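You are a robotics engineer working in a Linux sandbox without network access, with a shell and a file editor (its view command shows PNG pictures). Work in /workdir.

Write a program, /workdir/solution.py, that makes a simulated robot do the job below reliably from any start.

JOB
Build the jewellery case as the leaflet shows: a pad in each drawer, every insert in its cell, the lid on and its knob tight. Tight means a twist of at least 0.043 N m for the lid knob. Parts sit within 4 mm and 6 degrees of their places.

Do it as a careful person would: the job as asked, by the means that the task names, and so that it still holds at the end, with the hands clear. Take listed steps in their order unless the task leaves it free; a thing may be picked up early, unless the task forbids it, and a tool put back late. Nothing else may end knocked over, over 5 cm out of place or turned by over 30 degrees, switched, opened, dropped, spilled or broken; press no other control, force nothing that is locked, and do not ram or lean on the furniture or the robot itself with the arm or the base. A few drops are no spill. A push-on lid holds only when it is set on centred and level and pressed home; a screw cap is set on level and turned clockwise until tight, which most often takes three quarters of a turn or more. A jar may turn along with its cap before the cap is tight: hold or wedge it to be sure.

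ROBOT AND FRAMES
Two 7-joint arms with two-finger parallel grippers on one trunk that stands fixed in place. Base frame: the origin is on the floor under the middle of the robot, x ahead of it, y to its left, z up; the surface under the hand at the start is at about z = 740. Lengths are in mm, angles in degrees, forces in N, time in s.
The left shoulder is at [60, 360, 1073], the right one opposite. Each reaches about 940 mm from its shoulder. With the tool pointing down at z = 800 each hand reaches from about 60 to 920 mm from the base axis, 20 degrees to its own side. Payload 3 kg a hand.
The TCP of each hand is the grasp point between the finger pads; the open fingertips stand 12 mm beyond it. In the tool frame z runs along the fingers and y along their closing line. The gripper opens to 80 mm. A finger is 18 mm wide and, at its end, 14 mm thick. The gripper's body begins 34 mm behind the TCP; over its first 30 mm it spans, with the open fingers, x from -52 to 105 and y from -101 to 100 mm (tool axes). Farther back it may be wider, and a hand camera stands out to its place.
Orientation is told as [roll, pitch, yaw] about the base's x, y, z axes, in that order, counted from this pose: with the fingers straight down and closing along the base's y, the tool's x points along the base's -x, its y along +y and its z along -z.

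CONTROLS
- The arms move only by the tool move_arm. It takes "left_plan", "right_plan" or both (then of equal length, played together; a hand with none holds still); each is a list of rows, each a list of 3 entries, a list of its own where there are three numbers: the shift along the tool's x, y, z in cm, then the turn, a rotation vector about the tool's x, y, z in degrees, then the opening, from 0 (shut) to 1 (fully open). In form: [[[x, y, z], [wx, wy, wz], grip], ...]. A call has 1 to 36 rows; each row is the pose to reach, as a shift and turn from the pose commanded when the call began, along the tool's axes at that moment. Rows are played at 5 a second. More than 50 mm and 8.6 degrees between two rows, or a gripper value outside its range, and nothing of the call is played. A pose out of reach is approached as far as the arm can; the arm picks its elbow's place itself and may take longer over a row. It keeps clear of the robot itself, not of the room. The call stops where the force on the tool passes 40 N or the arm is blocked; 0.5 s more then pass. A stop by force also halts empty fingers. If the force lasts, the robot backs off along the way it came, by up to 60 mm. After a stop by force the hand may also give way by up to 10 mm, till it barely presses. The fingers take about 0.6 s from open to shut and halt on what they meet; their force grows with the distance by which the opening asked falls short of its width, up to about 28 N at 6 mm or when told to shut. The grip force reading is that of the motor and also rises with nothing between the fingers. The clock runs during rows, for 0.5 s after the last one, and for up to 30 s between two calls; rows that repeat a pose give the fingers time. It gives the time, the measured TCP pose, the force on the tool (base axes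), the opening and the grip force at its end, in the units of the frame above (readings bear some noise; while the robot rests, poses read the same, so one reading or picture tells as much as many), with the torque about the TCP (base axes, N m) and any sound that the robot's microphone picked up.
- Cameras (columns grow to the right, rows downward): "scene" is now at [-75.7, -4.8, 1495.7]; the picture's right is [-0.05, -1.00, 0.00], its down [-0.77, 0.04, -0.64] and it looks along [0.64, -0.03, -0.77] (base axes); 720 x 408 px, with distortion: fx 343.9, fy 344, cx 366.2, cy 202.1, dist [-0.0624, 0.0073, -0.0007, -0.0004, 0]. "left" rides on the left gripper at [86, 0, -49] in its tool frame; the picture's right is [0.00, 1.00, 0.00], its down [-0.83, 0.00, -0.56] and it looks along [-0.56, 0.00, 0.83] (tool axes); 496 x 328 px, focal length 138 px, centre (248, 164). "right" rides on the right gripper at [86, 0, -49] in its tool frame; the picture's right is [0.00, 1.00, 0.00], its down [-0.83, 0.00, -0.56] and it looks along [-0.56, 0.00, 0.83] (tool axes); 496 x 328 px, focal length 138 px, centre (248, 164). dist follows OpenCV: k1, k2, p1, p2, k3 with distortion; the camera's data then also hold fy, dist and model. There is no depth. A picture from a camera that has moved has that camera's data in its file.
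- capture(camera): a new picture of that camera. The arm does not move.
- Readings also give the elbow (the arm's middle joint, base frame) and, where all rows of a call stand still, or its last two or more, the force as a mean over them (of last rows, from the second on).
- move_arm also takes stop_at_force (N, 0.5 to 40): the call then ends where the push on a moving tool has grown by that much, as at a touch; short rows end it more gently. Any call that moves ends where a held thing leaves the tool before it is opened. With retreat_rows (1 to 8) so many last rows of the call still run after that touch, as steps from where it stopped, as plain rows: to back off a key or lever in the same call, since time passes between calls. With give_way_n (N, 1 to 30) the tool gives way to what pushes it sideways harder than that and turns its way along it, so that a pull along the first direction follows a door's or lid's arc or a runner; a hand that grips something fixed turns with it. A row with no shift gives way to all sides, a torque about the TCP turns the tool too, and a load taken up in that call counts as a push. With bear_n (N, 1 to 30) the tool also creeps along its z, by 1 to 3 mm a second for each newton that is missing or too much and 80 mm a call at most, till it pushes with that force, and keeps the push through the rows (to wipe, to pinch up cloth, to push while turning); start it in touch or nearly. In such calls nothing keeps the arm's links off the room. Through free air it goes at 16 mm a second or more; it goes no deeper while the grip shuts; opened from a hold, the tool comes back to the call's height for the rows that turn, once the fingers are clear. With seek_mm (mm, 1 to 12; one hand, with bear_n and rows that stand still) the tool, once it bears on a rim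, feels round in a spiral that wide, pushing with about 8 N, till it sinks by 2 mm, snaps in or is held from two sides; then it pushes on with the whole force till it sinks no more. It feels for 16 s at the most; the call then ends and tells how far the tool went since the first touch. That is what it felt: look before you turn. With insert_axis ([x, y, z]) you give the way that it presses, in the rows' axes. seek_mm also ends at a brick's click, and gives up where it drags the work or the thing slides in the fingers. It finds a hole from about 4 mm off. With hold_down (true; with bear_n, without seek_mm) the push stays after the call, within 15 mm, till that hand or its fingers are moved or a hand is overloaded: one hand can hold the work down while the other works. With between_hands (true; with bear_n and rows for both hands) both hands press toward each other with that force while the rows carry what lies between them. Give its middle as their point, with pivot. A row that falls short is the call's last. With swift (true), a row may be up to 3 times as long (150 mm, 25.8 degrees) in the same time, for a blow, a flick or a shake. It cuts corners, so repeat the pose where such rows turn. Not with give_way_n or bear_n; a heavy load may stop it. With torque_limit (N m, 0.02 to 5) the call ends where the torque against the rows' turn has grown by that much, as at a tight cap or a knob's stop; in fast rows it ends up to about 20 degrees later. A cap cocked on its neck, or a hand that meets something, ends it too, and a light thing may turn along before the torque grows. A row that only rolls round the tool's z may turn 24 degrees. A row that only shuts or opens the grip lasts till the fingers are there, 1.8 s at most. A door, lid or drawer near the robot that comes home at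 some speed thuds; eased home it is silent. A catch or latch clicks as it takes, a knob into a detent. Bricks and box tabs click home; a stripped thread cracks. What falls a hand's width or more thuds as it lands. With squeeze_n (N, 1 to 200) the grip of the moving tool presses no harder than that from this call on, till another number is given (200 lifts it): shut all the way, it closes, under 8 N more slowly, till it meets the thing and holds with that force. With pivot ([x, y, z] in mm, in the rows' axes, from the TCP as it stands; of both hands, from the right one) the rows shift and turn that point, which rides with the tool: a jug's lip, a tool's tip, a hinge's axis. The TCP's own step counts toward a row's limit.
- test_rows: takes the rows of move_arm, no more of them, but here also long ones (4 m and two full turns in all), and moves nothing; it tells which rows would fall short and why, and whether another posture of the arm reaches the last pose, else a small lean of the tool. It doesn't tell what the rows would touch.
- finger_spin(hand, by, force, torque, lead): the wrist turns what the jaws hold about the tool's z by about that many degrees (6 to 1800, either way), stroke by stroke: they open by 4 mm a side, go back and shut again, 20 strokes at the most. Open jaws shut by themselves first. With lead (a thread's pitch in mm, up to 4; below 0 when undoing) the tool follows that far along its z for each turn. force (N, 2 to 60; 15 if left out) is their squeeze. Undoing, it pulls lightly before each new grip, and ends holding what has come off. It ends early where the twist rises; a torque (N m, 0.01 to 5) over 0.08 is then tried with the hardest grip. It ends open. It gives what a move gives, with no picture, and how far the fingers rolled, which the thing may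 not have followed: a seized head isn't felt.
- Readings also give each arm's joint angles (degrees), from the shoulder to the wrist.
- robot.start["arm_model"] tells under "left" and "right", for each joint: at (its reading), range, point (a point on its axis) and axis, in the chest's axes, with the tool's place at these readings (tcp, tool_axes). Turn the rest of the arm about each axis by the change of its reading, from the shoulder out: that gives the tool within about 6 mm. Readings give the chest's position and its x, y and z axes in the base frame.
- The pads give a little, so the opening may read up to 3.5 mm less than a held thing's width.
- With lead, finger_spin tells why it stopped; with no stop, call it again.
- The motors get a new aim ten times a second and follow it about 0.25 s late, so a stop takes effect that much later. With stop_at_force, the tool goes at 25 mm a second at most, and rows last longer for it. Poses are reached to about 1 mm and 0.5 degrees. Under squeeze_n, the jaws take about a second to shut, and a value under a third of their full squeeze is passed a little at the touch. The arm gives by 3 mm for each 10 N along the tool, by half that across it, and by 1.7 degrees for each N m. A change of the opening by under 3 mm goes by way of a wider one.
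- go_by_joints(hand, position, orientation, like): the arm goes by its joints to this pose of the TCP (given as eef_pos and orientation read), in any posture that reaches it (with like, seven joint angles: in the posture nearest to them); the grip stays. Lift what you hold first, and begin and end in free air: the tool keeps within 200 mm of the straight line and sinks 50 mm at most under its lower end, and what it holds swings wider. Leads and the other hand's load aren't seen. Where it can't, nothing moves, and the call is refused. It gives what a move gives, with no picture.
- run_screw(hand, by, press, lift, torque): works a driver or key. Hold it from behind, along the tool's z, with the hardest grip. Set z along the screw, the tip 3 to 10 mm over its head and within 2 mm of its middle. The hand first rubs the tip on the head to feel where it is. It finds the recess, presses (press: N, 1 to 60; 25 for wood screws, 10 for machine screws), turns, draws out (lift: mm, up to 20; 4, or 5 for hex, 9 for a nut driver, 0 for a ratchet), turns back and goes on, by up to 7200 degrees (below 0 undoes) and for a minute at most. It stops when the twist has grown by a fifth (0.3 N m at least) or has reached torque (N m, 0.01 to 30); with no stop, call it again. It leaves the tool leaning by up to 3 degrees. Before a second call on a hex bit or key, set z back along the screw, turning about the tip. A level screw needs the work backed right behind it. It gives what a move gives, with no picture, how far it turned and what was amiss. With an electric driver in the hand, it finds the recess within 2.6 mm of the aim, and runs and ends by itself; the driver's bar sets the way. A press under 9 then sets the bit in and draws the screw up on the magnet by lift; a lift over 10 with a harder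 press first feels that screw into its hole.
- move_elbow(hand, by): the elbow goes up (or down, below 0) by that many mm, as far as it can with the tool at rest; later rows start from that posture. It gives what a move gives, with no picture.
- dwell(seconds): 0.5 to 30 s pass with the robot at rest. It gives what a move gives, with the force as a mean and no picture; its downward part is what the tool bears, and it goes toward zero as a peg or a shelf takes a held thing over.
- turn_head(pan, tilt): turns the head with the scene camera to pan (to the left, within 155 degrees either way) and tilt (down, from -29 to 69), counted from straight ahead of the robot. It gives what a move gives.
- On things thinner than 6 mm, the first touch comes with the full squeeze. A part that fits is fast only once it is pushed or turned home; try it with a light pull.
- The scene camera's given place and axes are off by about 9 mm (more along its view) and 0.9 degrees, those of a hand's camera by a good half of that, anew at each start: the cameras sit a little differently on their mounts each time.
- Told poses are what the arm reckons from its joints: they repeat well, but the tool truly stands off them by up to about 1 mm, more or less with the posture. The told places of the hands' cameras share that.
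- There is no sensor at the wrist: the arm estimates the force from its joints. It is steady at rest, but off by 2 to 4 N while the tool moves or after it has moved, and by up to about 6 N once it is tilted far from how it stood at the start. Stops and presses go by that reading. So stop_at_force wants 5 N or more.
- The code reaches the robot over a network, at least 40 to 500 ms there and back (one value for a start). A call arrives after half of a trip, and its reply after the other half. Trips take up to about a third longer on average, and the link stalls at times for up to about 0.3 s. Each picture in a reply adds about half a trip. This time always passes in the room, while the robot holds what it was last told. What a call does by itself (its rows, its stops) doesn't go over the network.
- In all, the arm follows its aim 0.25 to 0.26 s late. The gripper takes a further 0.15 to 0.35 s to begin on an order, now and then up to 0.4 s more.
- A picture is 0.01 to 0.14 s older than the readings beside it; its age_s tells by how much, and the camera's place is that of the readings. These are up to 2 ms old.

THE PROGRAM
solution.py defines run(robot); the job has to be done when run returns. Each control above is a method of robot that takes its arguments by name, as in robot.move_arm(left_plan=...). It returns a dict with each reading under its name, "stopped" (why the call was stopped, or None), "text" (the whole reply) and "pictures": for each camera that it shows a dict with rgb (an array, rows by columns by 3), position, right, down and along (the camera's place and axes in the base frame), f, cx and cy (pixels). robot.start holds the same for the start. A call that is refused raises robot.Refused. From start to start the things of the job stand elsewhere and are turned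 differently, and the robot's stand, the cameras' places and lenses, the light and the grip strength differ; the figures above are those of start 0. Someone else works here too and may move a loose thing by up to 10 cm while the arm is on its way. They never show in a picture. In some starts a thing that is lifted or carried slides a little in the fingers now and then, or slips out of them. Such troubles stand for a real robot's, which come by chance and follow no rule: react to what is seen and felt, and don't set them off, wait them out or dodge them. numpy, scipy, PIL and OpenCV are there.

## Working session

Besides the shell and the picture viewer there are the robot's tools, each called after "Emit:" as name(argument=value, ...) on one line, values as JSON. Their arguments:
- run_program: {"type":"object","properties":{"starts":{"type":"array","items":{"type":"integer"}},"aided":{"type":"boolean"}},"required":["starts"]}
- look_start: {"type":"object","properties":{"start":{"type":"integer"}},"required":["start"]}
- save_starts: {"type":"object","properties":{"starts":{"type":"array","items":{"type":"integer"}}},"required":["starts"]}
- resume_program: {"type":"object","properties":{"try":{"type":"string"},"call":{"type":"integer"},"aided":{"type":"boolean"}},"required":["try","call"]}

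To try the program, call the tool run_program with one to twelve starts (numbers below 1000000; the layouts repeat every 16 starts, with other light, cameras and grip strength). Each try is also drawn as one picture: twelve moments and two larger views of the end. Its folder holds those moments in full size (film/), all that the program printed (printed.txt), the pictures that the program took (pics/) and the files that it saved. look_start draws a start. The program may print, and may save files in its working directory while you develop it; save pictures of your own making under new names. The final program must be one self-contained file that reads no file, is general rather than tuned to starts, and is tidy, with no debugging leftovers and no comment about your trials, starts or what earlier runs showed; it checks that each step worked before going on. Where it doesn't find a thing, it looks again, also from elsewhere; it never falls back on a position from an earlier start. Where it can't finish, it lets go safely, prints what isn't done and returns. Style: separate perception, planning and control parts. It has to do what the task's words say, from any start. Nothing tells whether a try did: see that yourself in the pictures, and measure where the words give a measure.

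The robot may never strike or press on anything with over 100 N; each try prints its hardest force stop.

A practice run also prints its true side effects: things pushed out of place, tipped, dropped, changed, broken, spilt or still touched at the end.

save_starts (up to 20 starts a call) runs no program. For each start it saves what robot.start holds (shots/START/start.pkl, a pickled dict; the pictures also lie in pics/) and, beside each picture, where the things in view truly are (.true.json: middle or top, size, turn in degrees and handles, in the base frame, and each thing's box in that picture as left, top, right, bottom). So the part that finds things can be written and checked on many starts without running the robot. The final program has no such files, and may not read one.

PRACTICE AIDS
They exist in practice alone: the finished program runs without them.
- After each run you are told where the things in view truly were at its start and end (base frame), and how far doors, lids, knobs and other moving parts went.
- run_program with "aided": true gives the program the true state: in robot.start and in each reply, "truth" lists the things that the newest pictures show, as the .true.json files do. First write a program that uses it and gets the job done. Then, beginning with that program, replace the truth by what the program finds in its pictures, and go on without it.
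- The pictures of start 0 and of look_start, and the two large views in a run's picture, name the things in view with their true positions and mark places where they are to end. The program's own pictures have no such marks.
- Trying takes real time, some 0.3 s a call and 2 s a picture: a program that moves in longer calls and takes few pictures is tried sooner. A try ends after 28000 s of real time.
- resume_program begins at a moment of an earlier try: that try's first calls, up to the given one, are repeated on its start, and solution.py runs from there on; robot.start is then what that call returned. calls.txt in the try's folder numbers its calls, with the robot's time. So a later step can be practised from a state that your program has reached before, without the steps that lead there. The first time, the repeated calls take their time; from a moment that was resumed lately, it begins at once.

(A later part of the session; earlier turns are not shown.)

```bash
cd /workdir && sed -n 225,365p src/42_plan.py
```

```text
        self.part, self.begun = None, None

    def way(self, grasp, seat):
        """The part's poses in the host's frame, from just before it enters to where the fingers let go.

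        A drawer goes in with one corner first, is brought against that side of its bay and then turned straight."""
        if self.shape is DRAWER:
            side = -1 if seat[0, 3] > 0 else 1
            corner = shift(side * DRAWER_SIZE[0] / 2, DRAWER_SIZE[1] / 2)
            steps = [(-6, -3, 9), (6.5, -3, 9), (6.5, 1.5, 9), (7, 1.5, 0), (32, 0.7, 0)]
            return [seat @ shift(side * aside, depth - DRAWER_SIZE[1], 1.4) @ corner @ turn(z=side * yaw) @ inverse(corner)
                    for depth, aside, yaw in steps]
        depth = self.rim - seat[2, 3]
        release = raised(seat, depth + 1.2 - grasp.tips if self.shape in DROPPED_IN else 0)
        return [shift(y=self.off_wall) @ pose for pose in (raised(seat, depth + 7 + SLIDE.get(self.shape, 0) / 2), release)]

    @property
    def headroom(self):
        """The height at which the fingertips clear the part even if it has stayed on the rim."""
        return self.host.position[2] + self.rim + self.shape.height + 6

    def approaches(self):
        """The poses in the host's frame round a drawer's threshold, at which the hand has to be able to take it."""
        offsets = [(-5, 16), (5, 16), (0, 45)] * (self.shape is DRAWER)
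        return [shift(x, -DRAWER_SIZE[1] - y, -BAY_FLOOR) @ self.seat for x, y in offsets]

    def drawn(self, out):
        """The seat of a drawer that stands out of its bay by so much. Past its middle, its front sinks to the table."""
        sill = shift(0, -CASE_SIZE[1] / 2, BAY_FLOOR)
        slope = np.degrees(np.arcsin(BAY_FLOOR / out)) if out > DRAWER_SIZE[1] / 2 + 2 else 0
        return sill @ turn(x=slope) @ inverse(sill) @ shift(y=-out) @ self.seat

    def stands_out(self, pose):
        """By how much a drawer at that pose stands out of the bay."""
        return (self.seat - inverse(self.host.pose) @ pose)[1, 3]

    def threshold(self):
        """Where a drawer stands on the table in front of its bay."""
        return self.host.pose @ shift(0, -DRAWER_SIZE[1] - 16, -BAY_FLOOR) @ self.seat

    def is_ready_for(self, thing):
        return self.shape is not DRAWER or (np.abs(to_vector(shift(y=-6) @ inverse(self.threshold()) @ thing.pose)) < (8, 26, 2, 3, 3, 12)).all()

    def seat_of(self, thing):
        """The seat in or just over which a fallen part lies, or None."""
        pose = inverse(self.host.pose) @ thing.pose
        if self.shape is DRAWER:
            out = self.stands_out(thing.pose)
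            return self.drawn(out) if -8 < out < DRAWER_SIZE[1] - 14 and close(pose, self.drawn(out), 8, 8) else None
        seat = min(self.seats(), key=lambda seat: gap(seat, pose)[1])
        offset = np.abs(apply(pose, self.shape.middle) - apply(seat, self.shape.middle))
        if self.shape is ROLL:
            fits = (offset < (5, 9, 17)).all() and abs(pose[0, 0]) > 0.9
        elif self.shape is KNOB:
            fits = (offset < (3, 3, 6)).all() and abs(pose[2, 2]) > 0.93
        else:
            fits = self.shape in DROPPED_IN and (offset < (5, 5, 16)).all() and mismatch(self.shape, seat, pose) < 22
        return seat if fits else None

    def seats(self):
        return [self.seat @ turn(z=angle) for angle in self.shape.symmetry]


def leaflet_places(case, drawers, lid):
    """The places in the leaflet's order."""
    rim, cell_x, cell_y = CASE_SIZE[2], 52.8, 25.1
    places = [Place("a pad in a drawer", PAD, drawer, shift(z=DRAWER_FLOOR), DRAWER_SIZE[2]) for drawer in drawers]
    places += [Place("a drawer in its bay", DRAWER, case, shift(bay * BAY_PITCH, (DRAWER_SIZE[1] - CASE_SIZE[1]) / 2, BAY_FLOOR), rim)
               for bay in (0, -1, 1)]
    places += [Place("the long divider", LONG_DIVIDER, case, shift(z=TRAY_FLOOR), rim)]
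    places += [Place("a short divider", SHORT_DIVIDER, case, standing(x, 0, TRAY_FLOOR, 90), rim) for x in (-SLOT_X, SLOT_X)]
    places += [Place("a ring roll", ROLL, case, shift(-cell_x, y, TRAY_FLOOR), rim, off_wall)
               for y, off_wall in ((-41.7, 2.6), (-8.45, -1.8), (-26, 0))]
    places += [Place("a stud pad", STUD_PAD, case, shift(x, -cell_y, TRAY_FLOOR), rim) for x in (0, cell_x)]
    places += [Place("a watch pillow", PILLOW, case, shift(x, cell_y, TRAY_FLOOR), rim) for x in (0, cell_x)]
    return places + [Place("the lid", LID, case, shift(z=rim - LID_SKIRT), rim),
                     Place("the knob", KNOB, lid, shift(z=KNOB_HOME + THREAD_LENGTH), STUD_TOP)]


Plan = collections.namedtuple("Plan", "cost arm thing grasp goal")
MEETINGS = list(itertools.product((540, 590), (0, -150, 150), (900, 950)))      # where a hand may pass a divider to the other
LANE = Shape("lane", [box(224, (-195, -50), (0, 1), "none")])
CASE_ROOM = Shape("room round the case", [box(*(CASE_SIZE[:2] + 50), (0, 1), "none")])


def in_lane(points):
    """Whether points of the case's frame lie where the drawers go in."""
    return (np.abs(points[..., 0]) < 108) & (points[..., 1] < 0) & (points[..., 1] > -195)


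def cost_of(plan):
    return np.inf if plan is None else plan.cost


def cheapest(plans):
    return min((plan for plan in plans if cost_of(plan) < np.inf), key=cost_of, default=None)


class Planner:
    """Chooses the arm, the grasp and, where things must make room, free places for them."""

    def __init__(self, bench, arms):
        self.bench, self.arms = bench, arms

    @staticmethod
    def pose_cost(arm, tool, grasp, space, least=1.4):
        cost = arm.reach.cost(tool)
        return cost + space.cost(apply(tool, grasp.points), least) if cost < np.inf else cost

    def picks(self, thing, grasps, space=None):
        """The ways to pick a thing up, as plans without a goal."""
        space = space or Space(self.bench, [thing.host or thing])
        least, misses = least_clearance(thing.shape), self.bench.misses
        plans = [Plan(grasp.cost + misses[thing, grasp] ** 2 / 4 + self.pose_cost(arm, grasp.on(thing), grasp, space, least), arm, thing, grasp, None)
                 for grasp in grasps for arm in self.arms]
        return sorted((plan for plan in plans if plan.cost < np.inf), key=lambda plan: plan.cost)

    def deliver(self, place, picks, space):
        """The best of the picks, completed by the seat in which it can put the thing, or None."""
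        best = None
        for pick, seat in itertools.product(picks, place.seats()):
            if best is not None and pick.cost >= best.cost:
                break
            poses = place.way(pick.grasp, seat) + place.approaches()
            cost = pick.cost + max(self.pose_cost(pick.arm, place.host.pose @ pose @ pick.grasp.pose, pick.grasp, space) for pose in poses)
            if cost < (np.inf if best is None else best.cost):
                best = pick._replace(cost=cost, goal=seat)
        return best

    def direct(self, thing, place):
        """The best way to take a thing to its place in one go (a drawer: first to its threshold), or None."""
        if not place.is_ready_for(thing):
            return self.put_down(self.picks(thing, MOVING_GRASPS[DRAWER]), place.threshold(), Space(self.bench, [thing]))
        picks = self.picks(thing, FITTING_GRASPS[thing.shape])
        return self.deliver(place, picks, Space(self.bench, [thing, place.host])) if picks else None

    def service(self, place):
        """The best arm and grasp with which to put a part in that place, or None."""
        picks = [Plan(0, arm, None, grasp, None) for arm in self.arms for grasp in FITTING_GRASPS[place.shape]]
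        return self.deliver(place, picks, Space(self.bench, [place.host]))
```

```bash
cd /workdir && cat src/60_build.py
```

```text
SURVEY = [(600, 200, 960, 70, -10), (620, 130, 1020, 0, 15), (620, 400, 1020, 0, 15), (600, 250, 960, -90, 0), (600, 230, 960, -180, 10)]
SURVEY_OFFSETS = [(0, 0, 0), (-40, 50, 0), (-20, -30, 40)]
PARKING = (600, 620, 990)
BACKS = {PILLOW: (80, 50, 25, 0), DRAWER: (30, 0)}


class Handler:
    """Moves the arms over the table, looks for things and shifts them."""

    def __init__(self, robot):
        self.bench = Bench()
        self.arms = [Arm(robot, name, self.bench) for name in ("left", "right")]
        self.planner = Planner(self.bench, self.arms)
        self.knocks, self.obstacle = 0, None

    # ------------------------------------------------------------------------------------- moving

    def move(self, arm, goal, grip=None, rest=0):
        """Takes the tool to the goal over everything on the table."""
        for _ in range(2):
            if arm.load is not None:
                reached = arm.play(self.planner.carriage(arm, goal) + [goal] * rest)
            else:
                reached = arm.go(*(self.planner.flight(arm, goal) if self.bench.ground else [goal]), grip=grip, rest=rest)
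            if reached:
                return arm.true_up()
            note("travel failed", gap(goal, arm.pose), arm.joints, _told(arm.reply))
            if "force" in (arm.reply["stopped"] or ""):
                self.knocks += 1
                if self.knocks > 3:
                    raise Stuck(f"the {arm.name} arm runs into something that isn't seen")
                break
            if "out of reach" in arm.reply["text"]:
                arm.go(raised(arm.aim, max(0.0, TABLE_Z + 220 - arm.aim[2, 3])))
                arm.unwind(*(arm.reach.easy_pose(arm.aim, spot) for spot in ((600, 150, 990), (600, 360, 1050), PARKING)))
        arm.reach.missed.append(goal)
        raise Setback(f"the {arm.name} arm didn't get there")

    def park(self, arm):
        """Takes an arm out of the other one's way, and its elbow up."""
        if not arm.parked:
            self.move(arm, arm.reach.easy_pose(arm.aim, PARKING))
            arm.parked = True
            if arm.wound_up:
                note("wound", arm.joints)
                arm.unwind(arm.aim)

    def travel(self, arm, goal, grip=None, rest=0):
        for other in self.arms:
            if other is not arm:
                self.park(other)
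        arm.parked = False
        self.move(arm, goal, grip, rest)

    # ------------------------------------------------------------------------------------ looking

    def overview(self, offset):
        """Views of the whole table by both hands, from the usual places shifted by the offset."""
        views = []
        for arm, (*spot, yaw, pitch) in itertools.product(self.arms, SURVEY):
            self.travel(arm, tool_pose(np.add(spot, offset) * (1, arm.reach.side, 1), arm.reach.side * yaw, pitch), FULL_OPENING, rest=3)
            views.append(arm.look())
        return views

    def survey(self):
        """Finds all the parts, and which way the case faces. While some are missing, it looks again from elsewhere."""
        for arm in self.arms:
            self.park(arm)
        for offset in SURVEY_OFFSETS:
            views = self.overview(offset)
            missing = self.bench.take_stock(views)
            if not missing:
                break
        else:
            raise Stuck("these can't be found: " + ", ".join(shape.name for shape in missing))
        case = self.bench.all(CASE)[0]
        for side in (1, -1):
            if not face_case(case, views):
                views += self.side_view(case, side)
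        face_case(case, views)

    def side_view(self, case, side):
        """A slanting view of one of the case's long sides, if an arm can get one."""
        space, points = Space(self.bench), hand_points(FULL_OPENING)
        for distance, yaw, arm in itertools.product((90, 50), (0, 45, -45), self.arms):
            tool = case.pose @ tool_pose((0, side * (55 + distance), 130), yaw - side * 90)
            if arm.reach.cost(tool) < np.inf and space.clearance(apply(tool, points)) > 15:
                self.travel(arm, tool, rest=3)
                return [arm.look()]
        return []

    def look_down(self, arm, tool, top, grip=None, backs=None):
        if arm.wound_up and arm.load is None:
            self.park(arm)
        self.travel(arm, self.planner.lookout(arm, tool, top, backs or (50, 25, 0)), grip, rest=3)
        return arm.look()

    def locate(self, arm, thing, view):
        """Measures a thing on the table anew. If it isn't there, it searches round about and returns False."""
        if self.bench.measure_standing(thing, view):
            self.bench.keep_track(view, thing)
            return True
        views, vantages = [view], self.planner.vantages(arm, thing.position, 250, TABLE_Z + 130)
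        while not self.bench.search(thing, views):
            if not vantages:
                self.bench.lost = thing
                raise Setback(f"the {thing.shape.name} no longer stands where it did")
            self.travel(arm, vantages.pop(0), rest=3)
            views.append(arm.look())
        return False

    def look_round(self, spot, height, top):
        """Views of a spot from several sides, by the arm that can get most of them."""
        arm, poses = max(((arm, self.planner.vantages(arm, spot, height, top)) for arm in self.arms),
                         key=lambda pair: len(pair[1]) - pair[0].parked / 2)
        views = []
        for pose in poses:
            self.travel(arm, pose, 60, rest=3)
            views.append(arm.look())
        return views

    def find_obstacle(self):
        """Looks round the spot where something was in the way, for things that have been moved there."""
        spot, self.obstacle = self.obstacle, None
        for view in self.look_round(spot, 250, TABLE_Z + 130):
            self.bench.keep_track(view, self.bench.lost)

    def find_lost(self):
        """Finds the lost thing, however it lies: first from high up, in wider and wider circles, then from close by."""
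        bench, thing = self.bench, self.bench.lost
        thing.ride(None)
        last = np.r_[thing.centre[:2], TABLE_Z]
        for arm in self.arms:
            if not arm.parked:
                arm.go(raised(arm.aim, np.clip(TABLE_Z + 170 - arm.aim[2, 3], 0, 60)))
        for spot in [last] + [last + apply(turn(z=angle), (reach, 0, 0)) for reach in (200, 420) for angle in range(0, 360, 60)]:
            views = self.look_round(spot, 250, TABLE_Z + 130) if bench.ground.room_at(spot) > 0 or spot is last else []
            if views and bench.search_fallen(thing, views, spot, 160):
                top = apply(thing.pose, thing.shape.vertices)[:, 2].max()
                views = self.look_round(thing.centre, 90 + thing.shape.radius, top) + views
                if bench.search_fallen(thing, views[:5], thing.centre, 30):
                    return
        raise Stuck(f"the {thing.shape.name} is nowhere to be seen")

    # ----------------------------------------------------------------------------------- handling

    def pick(self, plan):
        """Picks the thing up. False if it turns out to stand otherwise than planned for."""
        arm, thing, grasp = plan.arm, plan.thing, plan.grasp
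        expected, top = thing.pose, thing.position[2] + thing.shape.height
        view = self.look_down(arm, grasp.on(thing), top, max(grasp.opening, 40), BACKS.get(thing.shape))
        if thing.host is not None:
            self.bench.measure(thing.host, view, ON_TABLE)
            self.bench.measure(thing, view, (2, 1, 0, 0.5, 0, 1))
        elif not self.locate(arm, thing, view):
            self.bench.doubt(thing)
            return False
        if not close(expected, thing.pose, 6, 8) or thing.shape is PILLOW and self.bench.lengthwise[thing] < 1.2:
            return False
        goal = grasp.on(thing)
        above = raised(goal, thing.shape.height - grasp.tips + 6)
        self.bench.misses[thing, grasp] += 1
        self.travel(arm, above, grasp.opening, rest=1)
        if arm.feel_to(goal) < 2.5 and arm.take(thing, grasp):
            self.bench.misses.clear()
            self.bench.doubts[thing] = 0
            return True
        note("pick failed")
        arm.go(above)
        self.bench.doubt(thing)
        return False

    def stand(self, plan, rest=None):
        """Stands the held thing on the table, or sets it on the edge from which it tips to rest.

        A thing with a rest may be held otherwise than is thought; if it touches early it is let go all the same."""
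        arm, thing, goal = plan.arm, plan.thing, plan.goal @ inverse(plan.thing.seat)
        self.travel(arm, raised(goal, 12 if rest is None else 25), rest=1)
        early = arm.feel_to(raised(goal, -0.3), 7, 3) > 9
        if early:
            self.bench.blocked.append(Thing(thing.shape, plan.goal))
        if early and rest is None:
            self.obstacle = plan.goal[:3, 3]
            arm.go(raised(arm.aim, 12))
            raise Setback(f"something is in the {thing.shape.name}'s way")
        clear = self.overhang(arm.aim, thing)
        arm.let_go(None, plan.goal if rest is None else rest, 9)
        arm.go(make_pose((clear + 12) * way_up(arm.aim)) @ arm.aim)
        if early or thing.shape in DIVIDERS or not stands_on_table(thing):
            self.bench.lost = thing

    @staticmethod
    def overhang(tool, thing):
        """How far the tool has to come up for its fingertips to clear a thing."""
        tips = apply(tool, [(x, 0, TIP) for x in (-9, 9)]) @ way_up(tool)
        return (apply(thing.pose, thing.shape.vertices) @ way_up(tool)).max() - tips.min()

    def carry_out(self, plan):
        """Moves a thing from one spot on the table to another. True if it was stood there."""
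        if plan.grasp in SHOVES[plan.thing.shape]:
            self.shove(plan)
            return False
        picked = self.pick(plan)
        if picked:
            self.stand(plan)
        return picked

    def set_down(self, arm, reserved):
        """Lays the held thing on a free spot near by."""
        thing = arm.load
        way = self.planner.set_down(Plan(0, arm, thing, arm.grasp, None), self.planner.free_spots(thing, reserved))
        if way is None:
            raise Stuck(f"there is no room to set the {thing.shape.name} down")
        self.stand(*way)

    def pick_fallen(self, plan):
        """Picks up a thing that doesn't stand on the table. False if the fingers don't find it."""
        arm, thing, grasp = plan.arm, plan.thing, plan.grasp
        goal = grasp.on(thing)
        up, clear, to_table = way_up(goal), self.overhang(goal, thing) + 8, 4 * lies_flat(thing)
        above = make_pose(clear * up) @ goal
        self.travel(arm, make_pose(8 * up) @ above, grasp.opening)
        arm.arrive(above, 8 * up, PAD_POINTS, 2)
        short = arm.feel(((goal - arm.pose)[:3, 3] @ up - to_table) * up, 7, 3) - to_table
        if short < 3 and arm.take(thing, grasp):
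            arm.go(make_pose(12 * up) @ arm.aim, step=6)
            return True
        note("pick failed", short)
        arm.go(above)
        return False

    def turn_over(self, plan, rest):
        """Lays a fallen thing on a free spot, upright or a quarter turn nearer to it."""
        note("turn over", plan.thing, plan.arm.name, plan.grasp.spot, "lean", 180 - tilt_of(plan.grasp.on(plan.thing)), 180 - tilt_of(plan.goal @ plan.grasp.pose), "tilt", tilt_of(plan.thing.pose), tilt_of(plan.goal), tilt_of(rest), rest[:2, 3])
        if self.pick_fallen(plan):
            self.stand(plan, rest)

    def hand_over(self, give, take):
        """Passes a flat divider from the hand that pinches it to the one that holds it upright. False if it isn't passed."""
        giver, taker, divider = give.arm, take.arm, give.thing

        def drawn_back(arm, tool):
            return shift(y=130 * arm.reach.side) @ tool @ shift(z=-50)

        if not self.pick_fallen(give):
            return False
        self.travel(giver, give.goal @ inverse(divider.seat), rest=3)
        taker.parked = False
        self.move(taker, drawn_back(taker, take.grasp.on(divider)), 24)
        taker.go(take.grasp.on(divider) @ shift(z=-30), step=20, rest=3)
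        giver.play([giver.aim])
        self.bench.measure(divider, taker.look(), (4, 1.5, 0.5, 0.5, 0.5, 4), about=make_pose(give.grasp.pose[:3, 3]))
        goal = take.grasp.on(divider)
        taker.arrive(goal @ shift(z=-22), -8 * goal[:3, 2], PAD_POINTS, 3)
        passed = taker.feel_to(goal) < 3 and taker.take(divider, take.grasp)
        if passed:
            giver.load = None
            giver.set_grip(give.grasp.opening)
        leaver = giver if passed else taker
        leaver.go(leaver.aim @ shift(z=-25), drawn_back(leaver, leaver.aim), step=20)
        return passed

    def shove(self, plan):
        """Pushes a thing over the table with the fingertips."""
        arm, thing = plan.arm, plan.thing
        start, drop = thing.pose, thing.shape.height - plan.grasp.tips + 8
        note("shove", thing, start[:2, 3], plan.goal[:2, 3])
        self.locate(arm, thing, self.look_down(arm, plan.grasp.on(thing), TABLE_Z + thing.shape.height, 60))
        if not close(start, thing.pose, 6, 8):
            return
        self.travel(arm, raised(plan.grasp.on(thing), drop), plan.grasp.width, rest=2)
        if arm.feel_to(plan.grasp.on(thing)) < 2.5:
            move = plan.goal[:3, 3] - start[:3, 3]
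            made = 1 - (arm.feel(move, 10, 5) + 5) / np.linalg.norm(move)
            thing.pose = make_pose(max(made, 0) * move) @ thing.pose
            arm.go(make_pose(-4 * move / np.linalg.norm(move)) @ arm.aim)
        arm.go(raised(arm.aim, drop))
        self.locate(arm, thing, self.look_down(arm, plan.grasp.on(thing), TABLE_Z + thing.shape.height, 60))
```

```bash
cd /workdir && cat src/70_job.py
```

```text
TIGHT = 0.07      # N m; the job asks for 0.043


class Builder(Handler):
    """Does the steps of the leaflet."""

    def __init__(self, robot):
        super().__init__(robot)
        self.case, self.places, self.site, self.sited = None, [], None, False
        self.refusal = robot.Refused
        self.pressed = set()      # fallen parts that have been pressed on where they lay

    # ------------------------------------------------------------------------------------ fitting

    def inspect(self, plan, place):
        """Looks at the place from above. False if it, or the part, is no longer where the plan has it."""
        arm, host, before, seat = plan.arm, place.host, place.host.pose, plan.thing.seat
        tool = host.pose @ place.way(plan.grasp, plan.goal)[0] @ plan.grasp.pose
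        view = self.look_down(arm, tool, host.position[2] + place.rim, 60, (120, 90, 60, 30) if place.shape is DRAWER else BACKS.get(host.shape))
        if host.host is not None:
            self.bench.measure(host, view, (10, 10, 0.3, 0, 0, 10))
        elif not self.locate(arm, host, view):
            return False
        return close(before, host.pose, 10, 8) and close(seat, plan.thing.seat, 10, 8)

    def line_up(self, plan, place):
        """Holds the part just over its place, corrected by a look at both from close by. False if the place has moved."""
        arm, thing, host = plan.arm, plan.thing, place.host

        def entry():
            return host.pose @ place.way(plan.grasp, plan.goal)[0] @ inverse(thing.seat)

        self.travel(arm, raised(entry(), 5), rest=3)
        view = arm.look()
        if place.shape in (PAD, LID):
            self.bench.measure_held(thing, view)
        if not self.bench.measure(host, view, (1, 1, 0.03, 0, 0, 0.5), (4, 2.5, 1.5)):
            if not self.inspect(plan, place):
                return False
            self.travel(arm, raised(entry(), 5))
        return arm.arrive(entry(), 10 * UP, apply(thing.seat, thing.shape.vertices))

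    def lower_in(self, plan, place):
        """Lowers the part into its place, feeling round if it meets the rim. True if it got in."""
        arm, thing, host = plan.arm, plan.thing, place.host
        inside = host.pose @ place.way(plan.grasp, plan.goal)[-1]
        allowed = SLIDE.get(place.shape, 2)

        def short():
            return thing.position[2] - inside[2, 3]

        arm.feel(-(short() + (0 if place.shape in DROPPED_IN else 3)) * UP, 7, 2.5)
        if short() > allowed and place.shape is not ROLL:
            arm.seek()
        note("short", short())
        return short() <= allowed

    def press_down(self, arm, place, thing):
        """Presses on a part with the shut fingertips, also off its middle if it is wedged. True if it is as low as it belongs."""
        top = thing.position + place.host.pose[:3, :3] @ (0, 2 * place.off_wall, thing.shape.height - 2 * (thing.shape is PILLOW))
        touch = self.planner.pressing_pose(arm, thing, top)
        arm.go(at_height(arm.aim, place.headroom + TIP))
        if touch is None:
            return True
        arm.go(at_height(touch, place.headroom + TIP), grip=0, rest=4)
        for force, aside in ((7, 0), (12, 0), (12, 2.5), (12, -5)):
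            if aside:
                arm.go(make_pose(aside * place.host.pose[:3, 1] + 6 * UP) @ arm.aim, rest=1)
            arm.feel_to(at_height(arm.pose, touch[2, 3] - 3), force, 2.5)
            excess = arm.pose[2, 3] - touch[2, 3]
            if excess < 1.6 or force > 7 and not 2.6 < excess < 10:
                break
        note("excess", thing, excess)
        arm.go(at_height(arm.aim, place.headroom + TIP))
        if excess > 2.6:
            thing.ride(None)
            self.bench.lost = thing
        return excess <= 2.6

    def nudge(self, plan, place):
        """Pushes the first ring roll against the front wall with the shut fingertips, to leave room for the others."""
        arm, back, slack = plan.arm, place.host.pose[:3, 1], 8.5
        beside, height = make_pose((ROLL.size[1] / 2 + 9 + slack) * back) @ plan.grasp.on(plan.thing), place.rim - TRAY_FLOOR + 6
        arm.go(raised(beside, height), rest=1)
        if arm.feel(-height * UP, 7, 5) < 3:
            arm.feel(-(slack + 0.6) * back, 7, 3)
            arm.go(make_pose(3 * back) @ arm.aim)
        arm.go(raised(arm.aim, height))

    def tighten(self, plan):
        """Brings the open fingers down round the knob on its stud and turns it. True if the twist rose and stays up."""
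        arm, knob = plan.arm, plan.thing
        arm.feel_to(at_height(arm.pose, plan.grasp.on(knob)[2, 3] - 0.3))
        centre, knob.seat = arm.pose[:3, 3], shift(z=KNOB_HOME)
        for _ in range(8):
            tight = arm.spin(360, TIGHT)
            arm.go(make_pose(centre, arm.aim[:3, :3]), rest=2)
            if tight and arm.spin(90, TIGHT):
                return True
        self.bench.lost = knob
        return False

    def secure(self, plan, place):
        """Finishes with a part that lies in its place. True if it is as it belongs."""
        tight = place.shape is not KNOB or self.tighten(plan)
        down = self.press_down(plan.arm, place, plan.thing)
        if down and place.off_wall > 0:
            self.nudge(plan, place)
        return tight and down

    def fit_insert(self, plan, place):
        """Puts the held part in its place from above. True if that worked."""
        if not (self.line_up(plan, place) and self.lower_in(plan, place)):
            return False
        if place.shape is LID:
            plan.arm.press(15)
        plan.arm.let_go(place.host, plan.goal)
        return self.secure(plan, place)

    def start_drawer(self, plan, place):
        """Slides the drawer into its bay as far as the hand can go."""
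        arm, drawer, case = plan.arm, plan.thing, place.host
        way = [case.pose @ pose @ inverse(drawer.seat) for pose in place.way(plan.grasp, plan.goal)]
        arm.go(raised(arm.aim, BAY_FLOOR + 1.4))
        arm.arrive(way[0], -8 * case.pose[:3, 1], apply(drawer.seat, DRAWER.vertices))
        rows = [between(a, b, k / count) for a, b, count in zip(way, way[1:], (4, 2, 5, 5)) for k in range(1, count + 1)]
        arm.play([arm.aim @ inverse(way[0]) @ row for row in rows], stop_at_force=10)
        self.leave_drawer(arm, place)

    def leave_drawer(self, arm, place):
        note("drawer in", (inverse(place.host.pose) @ arm.load.pose)[:3, 3], arm.force, arm.reply["stopped"])
        place.begun = arm.load
        arm.let_go(place.host, place.drawn(place.stands_out(arm.load.pose)))
        arm.go(raised(arm.aim, 22))

    def drawer_out(self, arm, place):
        """Looks by how much a drawer stands out of the bay; infinite if there is none in it."""
        case = place.host
        front = case.pose @ tool_pose((place.seat[0, 3], -CASE_SIZE[1] / 2, 0), 90)
        view = self.look_down(arm, front, TABLE_Z + CASE_SIZE[2], 60, (30, 0))
        if not self.locate(arm, case, view):
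            raise Setback("the case has moved")
        return drawer_overhang(view, lambda out: case.pose @ place.drawn(out))

    def slide_drawer(self, arm, drawer, place):
        """Takes a drawer by its front, levels it and slides it on till the hand comes to the case."""
        goal = DRAWER_FRONT_GRASP.on(drawer)
        self.travel(arm, raised(goal, 18), DRAWER_FRONT_GRASP.opening, rest=1)
        if arm.feel_to(goal) > 2.5 or not arm.take(drawer, DRAWER_FRONT_GRASP):
            arm.go(raised(arm.aim, 22))
            return
        outs = np.linspace(place.stands_out(drawer.pose), 31, 12)
        rows = [place.host.pose @ shift(0, -out, 1) @ place.seat @ inverse(drawer.seat) for out in outs]
        arm.play(rows[:1] + rows, stop_at_force=10)
        self.leave_drawer(arm, place)

    def push_drawer(self, arm, drawer, distance):
        """Pushes on the drawer's front, over its knob, with the shut fingertips."""
        touch = drawer.pose @ tool_pose((0, -DRAWER_SIZE[1] / 2 - 10.6, 22.5 + TIP), 90, -8)
        inward = drawer.pose[:3, 1]
        ready = make_pose(-10 * inward) @ touch
        self.travel(arm, raised(ready, 15), 0, rest=2)
        arm.feel_to(ready)
        short = arm.feel((10 + distance + 2) * inward, 10, 5)
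        drawer.pose = make_pose((distance + 2 - short) * inward) @ drawer.pose
        arm.go(make_pose(-12 * inward) @ arm.aim)

    def shut_drawer(self, place):
        """Brings a drawer home that has been started into its bay."""
        drawer = place.begun
        arm = min(self.arms, key=lambda arm: arm.reach.cost(DRAWER_FRONT_GRASP.on(drawer)) + 2 * arm.parked)
        for tolerance in (1.6, 1.6, 1.6, 2.1, 2.6, 3.1):
            out = self.drawer_out(arm, place)
            note("out", out)
            if out < tolerance:
                drawer.seat, place.part, place.begun = place.seat, drawer, None
                return
            if out > DRAWER_SIZE[1] - 12:
                drawer.ride(None)
                self.bench.lost, place.begun = drawer, None
                return
            drawer.seat = place.drawn(out)
            if out > 45:
                self.slide_drawer(arm, drawer, place)
            else:
                self.push_drawer(arm, drawer, out)
        raise Stuck("a drawer jams in its bay")

    # ------------------------------------------------------------------------------------- the job

    def open_places(self):
        return [place for place in self.places if place.part is None]

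    def needs_lane(self):
        return any(place.shape is DRAWER for place in self.open_places())

    def reserved(self):
        """The room that must stay free round the case."""
        site = self.case.pose if self.site is None else self.site
        return [Thing(CASE_ROOM, site)] + [Thing(LANE, site)] * self.needs_lane()

    def make_way(self, thing):
        """One step toward having a thing at a free spot, best at one from which it can be taken to its place later."""
        case, planner, reserved = self.case, self.planner, self.reserved()
        place = next(place for place in self.open_places() if place.shape is thing.shape)

        def onward(in_one_go):
            start, case.pose = case.pose, case.pose if self.site is None else self.site
            cost = sum(planner.serving_cost(own) for own in self.open_places() if own.host is thing and own.shape is PAD)
            cost += cost_of(planner.direct(thing, place)) if in_one_go else 0
            case.pose = start
            return cost

        plan = (planner.move_aside(thing, reserved, lambda: onward(True)) or planner.move_aside(thing, reserved, lambda: onward(False))
                or planner.shove_free(thing))
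        note("aside", thing, plan and (plan.cost, plan.arm.name, plan.goal[:2, 3]))
        if plan is None:
            self.make_room(thing)
        else:
            self.carry_out(plan)

    def make_room(self, thing):
        """Gets a neighbour away from a thing that the hand can't get at."""
        plan = self.planner.room_for(thing, self.reserved(), self.open_places())
        note("room", thing, plan and (plan.thing, plan.cost, plan.arm.name, plan.goal[:2, 3]))
        if plan is None:
            raise Stuck(f"the {thing.shape.name} can't be taken hold of")
        self.carry_out(plan)

    def set_up_case(self):
        """One step toward having the case at a site where it can be filled."""
        case, planner = self.case, self.planner
        if self.site is None:
            self.site = planner.site(case, self.open_places(), self.needs_lane())
        if self.site is None:
            raise Stuck("there is no room for the case")
        for thing in planner.in_the_way(case, self.site):
            return self.make_way(thing)
        site, self.site = self.site, None
        self.sited = close(site, case.pose, 5, 4)
        if not self.sited:
            plan = planner.put_down(planner.picks(case, MOVING_GRASPS[CASE]), site, Space(self.bench, [case]))
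            self.sited = plan is not None and self.carry_out(plan)

    def fill(self, place):
        """One step toward having a part in the place."""
        if place.shape is PAD and self.planner.serving_cost(place) == np.inf:
            self.make_way(place.host)
            return
        if place.host is self.case and not self.planner.stands_well(self.case, place):
            self.sited = False
            return
        spare = [thing for thing in self.bench.all(place.shape) if thing.host is None or thing.host.shape is RACK]
        spare = [thing for thing in spare if place.is_ready_for(thing)] or spare
        in_lane = self.planner.in_lane(self.case, self.case.pose) if place.shape is DRAWER else []
        spare = [thing for thing in spare if thing in in_lane] or spare
        plan = cheapest(self.planner.direct(thing, place) for thing in spare)
        note("fill", place.name, plan and (plan.cost, plan.arm.name, plan.thing.position))
        blockers = [thing for thing in in_lane if plan is None or thing is not plan.thing]
        if plan is None and place.shape in DIVIDERS and any(self.planner.picks(thing, FITTING_GRASPS[thing.shape]) for thing in spare):
            self.sited = False
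        elif blockers or plan is None:
            self.make_way(min(blockers or spare, key=place.is_ready_for))
        elif not place.is_ready_for(plan.thing):
            self.carry_out(plan)
        elif self.inspect(plan, place) and self.pick(plan):
            if place.shape is DRAWER:
                self.start_drawer(plan, place)
            elif self.fit_insert(plan, place):
                place.part = plan.thing

    def recover(self):
        """Finds the lost thing. Unless it stands on the table or lies where it belongs, takes one step toward that."""
        bench, thing = self.bench, self.bench.lost
        self.find_lost()
        places = [place for place in self.open_places() if place.shape is thing.shape]
        seats = [(place, place.seat_of(thing)) for place in places if place.seat_of(thing) is not None]
        racked = [(rack, seat) for rack in bench.all(RACK) for shape, seat in RACK_SEATS
                  if shape is thing.shape and tilt_of(thing.pose) < 12 and mismatch(shape, rack.pose @ seat, thing.pose) < 8]
        bench.lost = None
        if seats and thing not in self.pressed:
            place, thing.seat = seats[0]
            thing.host = place.host
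            self.settle(place, thing)
        elif racked:
            thing.ride(racked[0][0])
        elif not stands_on_table(thing):
            bench.lost = thing
            self.pressed.discard(thing)
            self.right(thing, places)

    def right(self, thing, places):
        """One step toward having a fallen thing upright on the table or, if it is a flat divider, in its place."""
        passing = self.planner.hand_over(thing, places[0]) if lies_flat(thing) else None
        way = None if passing else self.planner.turn_over(thing, self.reserved())
        if way is not None:
            self.turn_over(*way)
        elif passing is None:
            self.make_room(thing)
        elif self.hand_over(*passing):
            self.bench.lost = None
            if self.fit_insert(passing[1], places[0]):
                places[0].part = thing

    def settle(self, place, thing):
        """Goes on with a part that has fallen into its place."""
        if thing.shape is DRAWER:
            place.begun = thing
            return
        plan = self.planner.service(place)
        if plan is None:
            raise Stuck(f"{place.name} is out of reach")
        self.pressed.add(thing)
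        thing.seat = plan.goal
        self.travel(plan.arm, at_height(plan.grasp.on(thing), place.headroom + TIP), plan.grasp.opening * (thing.shape is KNOB), rest=2)
        if self.secure(plan._replace(thing=thing), place):
            place.part = thing

    def step(self, place):
        for arm in self.arms:
            if arm.load is not None:
                return self.set_down(arm, self.reserved())
        if self.obstacle is not None:
            return self.find_obstacle()
        if self.bench.lost is not None:
            return self.recover()
        if place.begun is not None:
            return self.shut_drawer(place)
        return self.fill(place) if self.sited else self.set_up_case()

    def build(self):
        if self.case is None:
            self.survey()
            self.case = self.bench.all(CASE)[0]
            self.places = leaflet_places(self.case, self.bench.all(DRAWER), self.bench.all(LID)[0])
            checkpoint(self)
        while self.open_places():
            place = self.open_places()[0]
            for _ in range(30):
                try:
                    self.step(place)
                except (Setback, self.refusal) as why:
                    note("SETBACK", why)
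                checkpoint(self)
                if place.part is not None:
                    break
            else:
                raise Stuck(f"{place.name} doesn't go in")

    def withdraw(self):
        """Lays down whatever is still held, and takes the hands clear."""
        for arm in self.arms:
            with contextlib.suppress(Setback, Stuck, self.refusal):
                if arm.load is not None:
                    self.set_down(arm, [])
            with contextlib.suppress(Setback, self.refusal):
                if arm.load is not None:
                    arm.feel_to(at_height(arm.pose, TABLE_Z))
                    arm.let_go(None, arm.load.pose)
        for arm in self.arms:
            with contextlib.suppress(Setback, Stuck, self.refusal):
                self.park(arm)


def run(robot):
    builder = Builder(robot)
    try:
        builder.build()
        print("The jewellery case is built.")
    except Exception as why:
        undone = [place.name for place in builder.open_places()] or ["everything"]
        print(f"Stopped: {why}. Not done: {', '.join(undone)}.")
    builder.withdraw()
```

```bash
cd /workdir && cat src/35_find.py
```

```text
class Grid:
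    """Square cells over a patch of the table; rows run along x, columns along y."""

    def __init__(self, low, high, cell=2.5):
        self.low, self.high, self.cell = np.asarray(low, float), np.asarray(high, float), cell
        self.x, self.y = np.meshgrid(np.arange(low[0], high[0], cell), np.arange(low[1], high[1], cell), indexing="ij")

    def cells(self, points):
        index = np.rint((np.asarray(points)[..., :2] - self.low) / self.cell).astype(int)
        return index[..., 0].clip(0, self.x.shape[0] - 1), index[..., 1].clip(0, self.x.shape[1] - 1)

    def paint(self, image, points, value=1):
        """Fills the convex hull of the points."""
        hull = cv2.convexHull(np.rint((points[:, 1::-1] - self.low[::-1]) / self.cell * 16).astype(np.int32))
        return cv2.fillConvexPoly(image, hull, value, shift=4)

    def overhead(self, views, height, layer, hidden_by=()):
        """The mean of a layer of the views on the level at that height, and how well each cell is seen."""
        points = np.dstack([self.x, self.y, np.full_like(self.x, TABLE_Z + height)])
        total, weight = 0.0, 1e-6
        for view in views:
            pixels, rays = view.project(points), points - view.pose[:3, 3]
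            steepness = (rays[..., 2] ** 2 / (rays ** 2).sum(axis=2)) ** 2
            seen = steepness * view.holds(pixels, 2) * sample(view.unhidden(hidden_by), pixels)
            total, weight = total + seen * sample(layer(view), pixels), weight + seen
        return (total / weight).astype(np.float32), weight


WHOLE_TABLE = Grid((250, -850), (1050, 750))


def stencil(shape, yaw, cell):
    """A kernel that gives the mean over a shape's coloured top less the mean over a band beside it."""
    half = (np.ceil(shape.radius / cell) + 7) * cell
    grid = Grid((-half, -half), (half + cell / 2, half + cell / 2), cell)
    top = np.zeros(grid.x.shape, np.uint8)
    for solid in shape.solids:
        if solid.colour == shape.colour:
            grid.paint(top, apply(turn(z=yaw), solid.vertices))
    distance = ndimage.distance_transform_edt(top == 0) * cell
    band = (distance > 3) & (distance <= 12)
    if shape is CASE:
        inside = ndimage.binary_fill_holes(top)
        top, band = (distance <= 6) & ((top > 0) | ~inside), band & inside
    return (top / top.sum() - band / band.sum()).astype(np.float32)


def candidates(shape, views, grid, allowed, count, hidden_by):
    """The poses on the table at which the views' colours look most like the shape, with their scores."""
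    height = max(solid.vertices[:, 2].max() for solid in shape.solids if solid.colour == shape.colour)
    picture, weight = grid.overhead(views, height - 5 * (shape is not CASE), lambda view: view.layer(shape.colour), hidden_by)
    period = 360 if shape is FULL_RACK else 360 // max(len(shape.symmetry), 2)
    yaws = np.arange(0, period, min(12, 500 / shape.radius))
    scores = np.array([cv2.filter2D(picture, -1, stencil(shape, yaw, grid.cell)) for yaw in yaws])
    best = scores.max(axis=0) * (weight > 0.03) * allowed
    peaks = np.argwhere((best == ndimage.maximum_filter(best, 9)) & (best > 0.08))
    peaks = sorted(map(tuple, peaks), key=lambda cell: -best[cell])[:count]
    return [(best[cell], standing(grid.x[cell], grid.y[cell], TABLE_Z, yaws[scores[:, cell[0], cell[1]].argmax()]))
            for cell in peaks]


def best_views(thing, views, count):
    """The views that show a thing whole and from nearest."""
    middle = thing.centre
    around = middle + 0.7 * thing.shape.radius * np.array([(0, 0, 0), (1, 0, 0), (-1, 0, 0), (0, 1, 0), (0, -1, 0)])

    def worth(view):
        pixels = view.project(around)
        shown = (view.holds(pixels, 2) * sample(view.unhidden(), pixels[None])[0]).mean()
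        return (shown - 0.5) / np.linalg.norm(view.pose[:3, 3] - middle)

    return sorted([view for view in views if worth(view) > 0], key=worth, reverse=True)[:count]


def footprint(thing):
    """The smallest rectangle round a thing, seen from above."""
    return cv2.minAreaRect(apply(thing.pose, thing.shape.vertices)[:, :2].astype(np.float32))


def overlap(a, b):
    """The share of the smaller thing's footprint that the other one covers."""
    first, second = footprint(a), footprint(b)
    _, common = cv2.rotatedRectangleIntersection(first, second)
    if common is None:
        return 0.0
    return cv2.contourArea(cv2.convexHull(common)) / min(np.prod(first[1]), np.prod(second[1]))


def glimpses(thing, views, spots, layer):
    """For each view that shows the spots on a thing's +y or -y side: the layer there and how squarely it looks."""
    found = []
    for view in views:
        pixels = view.project(apply(thing.pose, spots))
        if view.holds(pixels, 2).all() and sample(view.unhidden(), pixels[None]).min() > 0.9:
            middle = np.mean(spots, axis=0)
            eye = apply(inverse(thing.pose), view.pose[:3, 3]) - middle
            found.append((layer(view, pixels[None]), np.sign(middle[1]) * eye[1] / np.linalg.norm(eye)))
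    return np.array(found).reshape(-1, 2).T


def face_drawer(drawer, views):
    """Turns a drawer's model round if the views show the brass knob at its other end."""
    brass = []
    for side in (-1, 1):
        head = [(x, side * (DRAWER_SIZE[1] / 2 + 8), 16) for x in (-2, 0, 2)]
        values, facing = glimpses(drawer, views, head, lambda view, at: sample(view.brass, at).mean())
        brass.append(np.average(np.r_[values, 0.15], weights=np.r_[soft(facing, -0.3, 0.1), 0.1]))
    if brass[1] > brass[0] + 0.03:
        drawer.pose = drawer.pose @ turn(z=180)


def face_case(case, views):
    """Turns the case's model so that its front is where the views show the shade of the bays. True if that is plain."""
    def shade(view, at):
        bays, wall = np.median(sample(view.image[..., 0], at).reshape(2, -1), axis=1)
        return np.log((wall + 0.02) / (bays + 0.02))

    shades = []
    for side in (-1, 1):
        spots = [(bay * BAY_PITCH + x, side * CASE_SIZE[1] / 2, z) for z in (26, 47) for bay in (-1, 0, 1) for x in (-14, 0, 14)]
        values, facing = glimpses(case, views, spots, shade)
        shades.append(np.average(np.r_[values, 0.33], weights=np.r_[soft(facing, 0.2, 0.5), 0.05]))
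    if shades[1] > shades[0]:
        case.pose = case.pose @ turn(z=180)
    return abs(shades[0] - shades[1]) > 0.18


def drawer_overhang(view, drawn):
    """How far a drawer stands out of its bay, by the end of its brass knob; infinite if the view shows none there.

    drawn(out) gives the drawer's pose for an overhang."""
    outs, end = np.arange(-12, 100, 0.5), [(x, -DRAWER_SIZE[1] / 2 - 10.7, 12) for x in range(-6, 7, 2)]
    brass = sample(view.brass, np.array([view.project(apply(drawn(out), end)) for out in outs]))
    brass = ndimage.uniform_filter(brass, (5, 3), mode="nearest").max(axis=1)
    peak = brass.argmax()
    return outs[peak + np.argmax(brass[peak:] < brass[peak] / 2)] if brass[peak] > 0.5 else np.inf


def centre_pillow(pillow, view):
    """Centres a pillow's model between its shaded shoulders. Returns how much longer it looks along x than y."""
    across, along = np.arange(12, 34.1, 0.25), np.arange(-11, 11.1)
    strip, falls = np.dstack(np.broadcast_arrays(across[:, None], along[None], 21.0)), []
    for quarter in (0, 90, 180, 270):
        pixels = view.project(apply(pillow.pose @ turn(z=quarter), strip))
        light = np.log(sample(view.image.mean(axis=2), pixels) + 0.05)
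        slope = ndimage.gaussian_filter1d(light, 2.5, axis=0, order=1, mode="nearest")
        falls.append(np.sqrt(np.median(-slope, axis=1).clip(0)))
    widths, middles = np.add.outer(across, across), np.subtract.outer(across, across) / 2
    x, y = (np.argmax(np.add.outer(falls[k], falls[k + 2]) * (widths > 42.5) * (widths < 49)) for k in (0, 1))
    pillow.pose = pillow.pose @ shift(middles.flat[x], middles.flat[y])
    return widths.flat[x] - widths.flat[y]


ON_TABLE = np.array([30, 30, 0, 0, 0, 30.0])


def fit_standing(thing, views, others, reaches=(4, 2.5, 1.5)):
    """Fits a thing on the table; one that is nearly square is tried in quarter turns too. Returns the support.

    A wide thing that is seen from close by may seem a little nearer or farther than it is."""
    start, trials = thing.pose, []
    freedom = np.array([30, 30, 0.3 * (thing.shape in (CASE, LID) and len(views) == 1), 0, 0, 30 * (thing.shape is not KNOB)])
    for quarter in {FULL_RACK: (0, 90, 180, 270), PILLOW: (0, 90), STUD_PAD: (0, 90)}.get(thing.shape, (0,)):
        thing.pose = start @ turn(z=quarter)
        share = fit_pose(thing, views, freedom, others, reaches)
        closeness = sum(Edges(view, thing, others).search(2).robust_weights(1.5).sum() for view in views)
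        trials.append((closeness, share, thing.pose))
    _, share, pose = max(trials, key=lambda trial: trial[0])
    thing.pose = raised(pose, start[2, 3] - pose[2, 3])
    return share


def find(wanted, views, grid, allowed=True, known=(), least=0.1):
    """Finds things of the wanted shapes (one for each entry) that stand on the table beside the known ones."""
    found, known = [], list(known)
    for shape in sorted(set(wanted), key=lambda shape: -shape.size.prod()):
        tall = [thing for thing in known + found if thing.shape is CASE]
        in_the_way = [thing for thing in known + found if thing.host is None]
        rated = []
        for score, pose in candidates(shape, views, grid, allowed, 2 * wanted.count(shape) + 5, tall + known):
            thing = Thing(shape, pose)
            chosen = best_views(thing, views, 4)
            if chosen and all(overlap(thing, other) < 0.3 for other in in_the_way):
                rated.append((score * fit_standing(thing, chosen, tall), thing))
        for quality, thing in sorted(rated, key=lambda pair: -pair[0]):
            missing = wanted.count(shape) - sum(other.shape is shape for other in found)
            if missing and quality > least and all(overlap(thing, other) < 0.2 for other in in_the_way + found):
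                if shape is DRAWER:
                    face_drawer(thing, views)
                found.append(thing)
    return found


def calibrate(things, views, reaches):
    """Adjusts the cameras' mounts and the things' places together till all the views agree."""
    cameras = list(dict.fromkeys(view.camera for view in views))
    first_camera = 3 * len(things)
    spread = np.r_[np.tile([30.0, 30, 30], len(things)), np.tile([6, 6, 10, 0.6, 0.6, 0.6], len(cameras))]
    tall = [thing for thing in things if thing.shape.height > 25]
    for reach in reaches:
        sets = [(index, Edges(view, thing, tall).search(reach))
                for index, thing in enumerate(things) for view in best_views(thing, views, 7)]
        for scale in (reach, reach / 2, reach / 3):
            offsets = [to_vector(inverse(camera.told_mount) @ camera.mount) for camera in cameras]
            normal, pull = np.diag(1 / spread ** 2), -np.concatenate([np.zeros(first_camera)] + offsets) / spread ** 2
            for index, edges in sets:
                with_thing, with_camera = edges.jacobians()
                rate, weights = np.c_[with_thing[:, [0, 1, 5]], with_camera], edges.robust_weights(scale)
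                columns = np.r_[3 * index + np.arange(3), first_camera + 6 * cameras.index(edges.view.camera) + np.arange(6)]
                normal[np.ix_(columns, columns)] += (rate.T * weights) @ rate
                pull[columns] += (rate.T * weights) @ edges.residuals()
            step = np.linalg.solve(normal, pull)
            for thing, (x, y, yaw) in zip(things, step[:first_camera].reshape(-1, 3)):
                thing.pose = thing.pose @ standing(x, y, 0, yaw)
            for camera, change in zip(cameras, step[first_camera:].reshape(-1, 6)):
                camera.mount = camera.mount @ from_vector(change)


def largest_patch(mask):
    labels, count = ndimage.label(mask)
    return labels == 1 + np.argmax(np.bincount(labels.ravel())[1:]) if count else mask


class Ground:
    """The table without the parts: where it is bare, and how high the carton and the leaflet stand on it."""

    CARTON_HEIGHT, LEAFLET_SLOPE = 76.0, 1.8

    def __init__(self, views, things):
        grid = WHOLE_TABLE

        def tinted(view):
            red, _, blue = np.moveaxis(cv2.GaussianBlur(view.image, (0, 0), 1.2) + 0.02, 2, 0)
            return np.maximum(soft(np.abs(np.log(blue / red)), 0.03, 0.09), soft(-view.brightness, -0.45, -0.3))

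        tint, weight = grid.overhead(views, 0, tinted, things)
        wood, _ = grid.overhead(views, 0, lambda view: view.colours["wood"], things)
        foreign = ndimage.grey_closing((tint > 0.5) & (weight > 0.01), 5)
        covered = np.zeros(grid.x.shape, np.uint8)
        for thing in things:
            grid.paint(covered, apply(thing.pose, thing.shape.vertices))
        seen = (weight > 0.01) | ndimage.binary_dilation(covered, iterations=16)
        carton = largest_patch(ndimage.binary_opening(wood > 0.5, iterations=8))
        carton = ndimage.binary_dilation(carton, iterations=2)
        places = np.array([thing.position for thing in things])
        behind = (grid.x > np.median(places[:, 0])) & (grid.y > places[:, 1].min()) & (grid.y < places[:, 1].max())
        card = largest_patch(ndimage.binary_opening(foreign & behind & ~carton, iterations=3))
        if card.any():
            card = grid.paint(np.zeros_like(covered), np.c_[grid.x[card], grid.y[card]]) > 0
            card = ndimage.maximum_filter(card, (7, 21))
        ramp = np.minimum(np.cumsum(card, axis=0) * grid.cell * self.LEAFLET_SLOPE, 310) * card
        self.heights = (TABLE_Z + np.maximum(ramp, carton * self.CARTON_HEIGHT)).astype(np.float32)
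        off_table = ndimage.grey_opening(foreign, 13) | card | carton
        self.bare = ndimage.binary_fill_holes(largest_patch(seen & ~off_table)) & ~card & ~carton
        self.room = ndimage.distance_transform_edt(np.pad(self.bare, 1))[1:-1, 1:-1] * grid.cell

    def room_at(self, points):
        """How far points are from the end of the bare table."""
        return self.room[WHOLE_TABLE.cells(points)]
```

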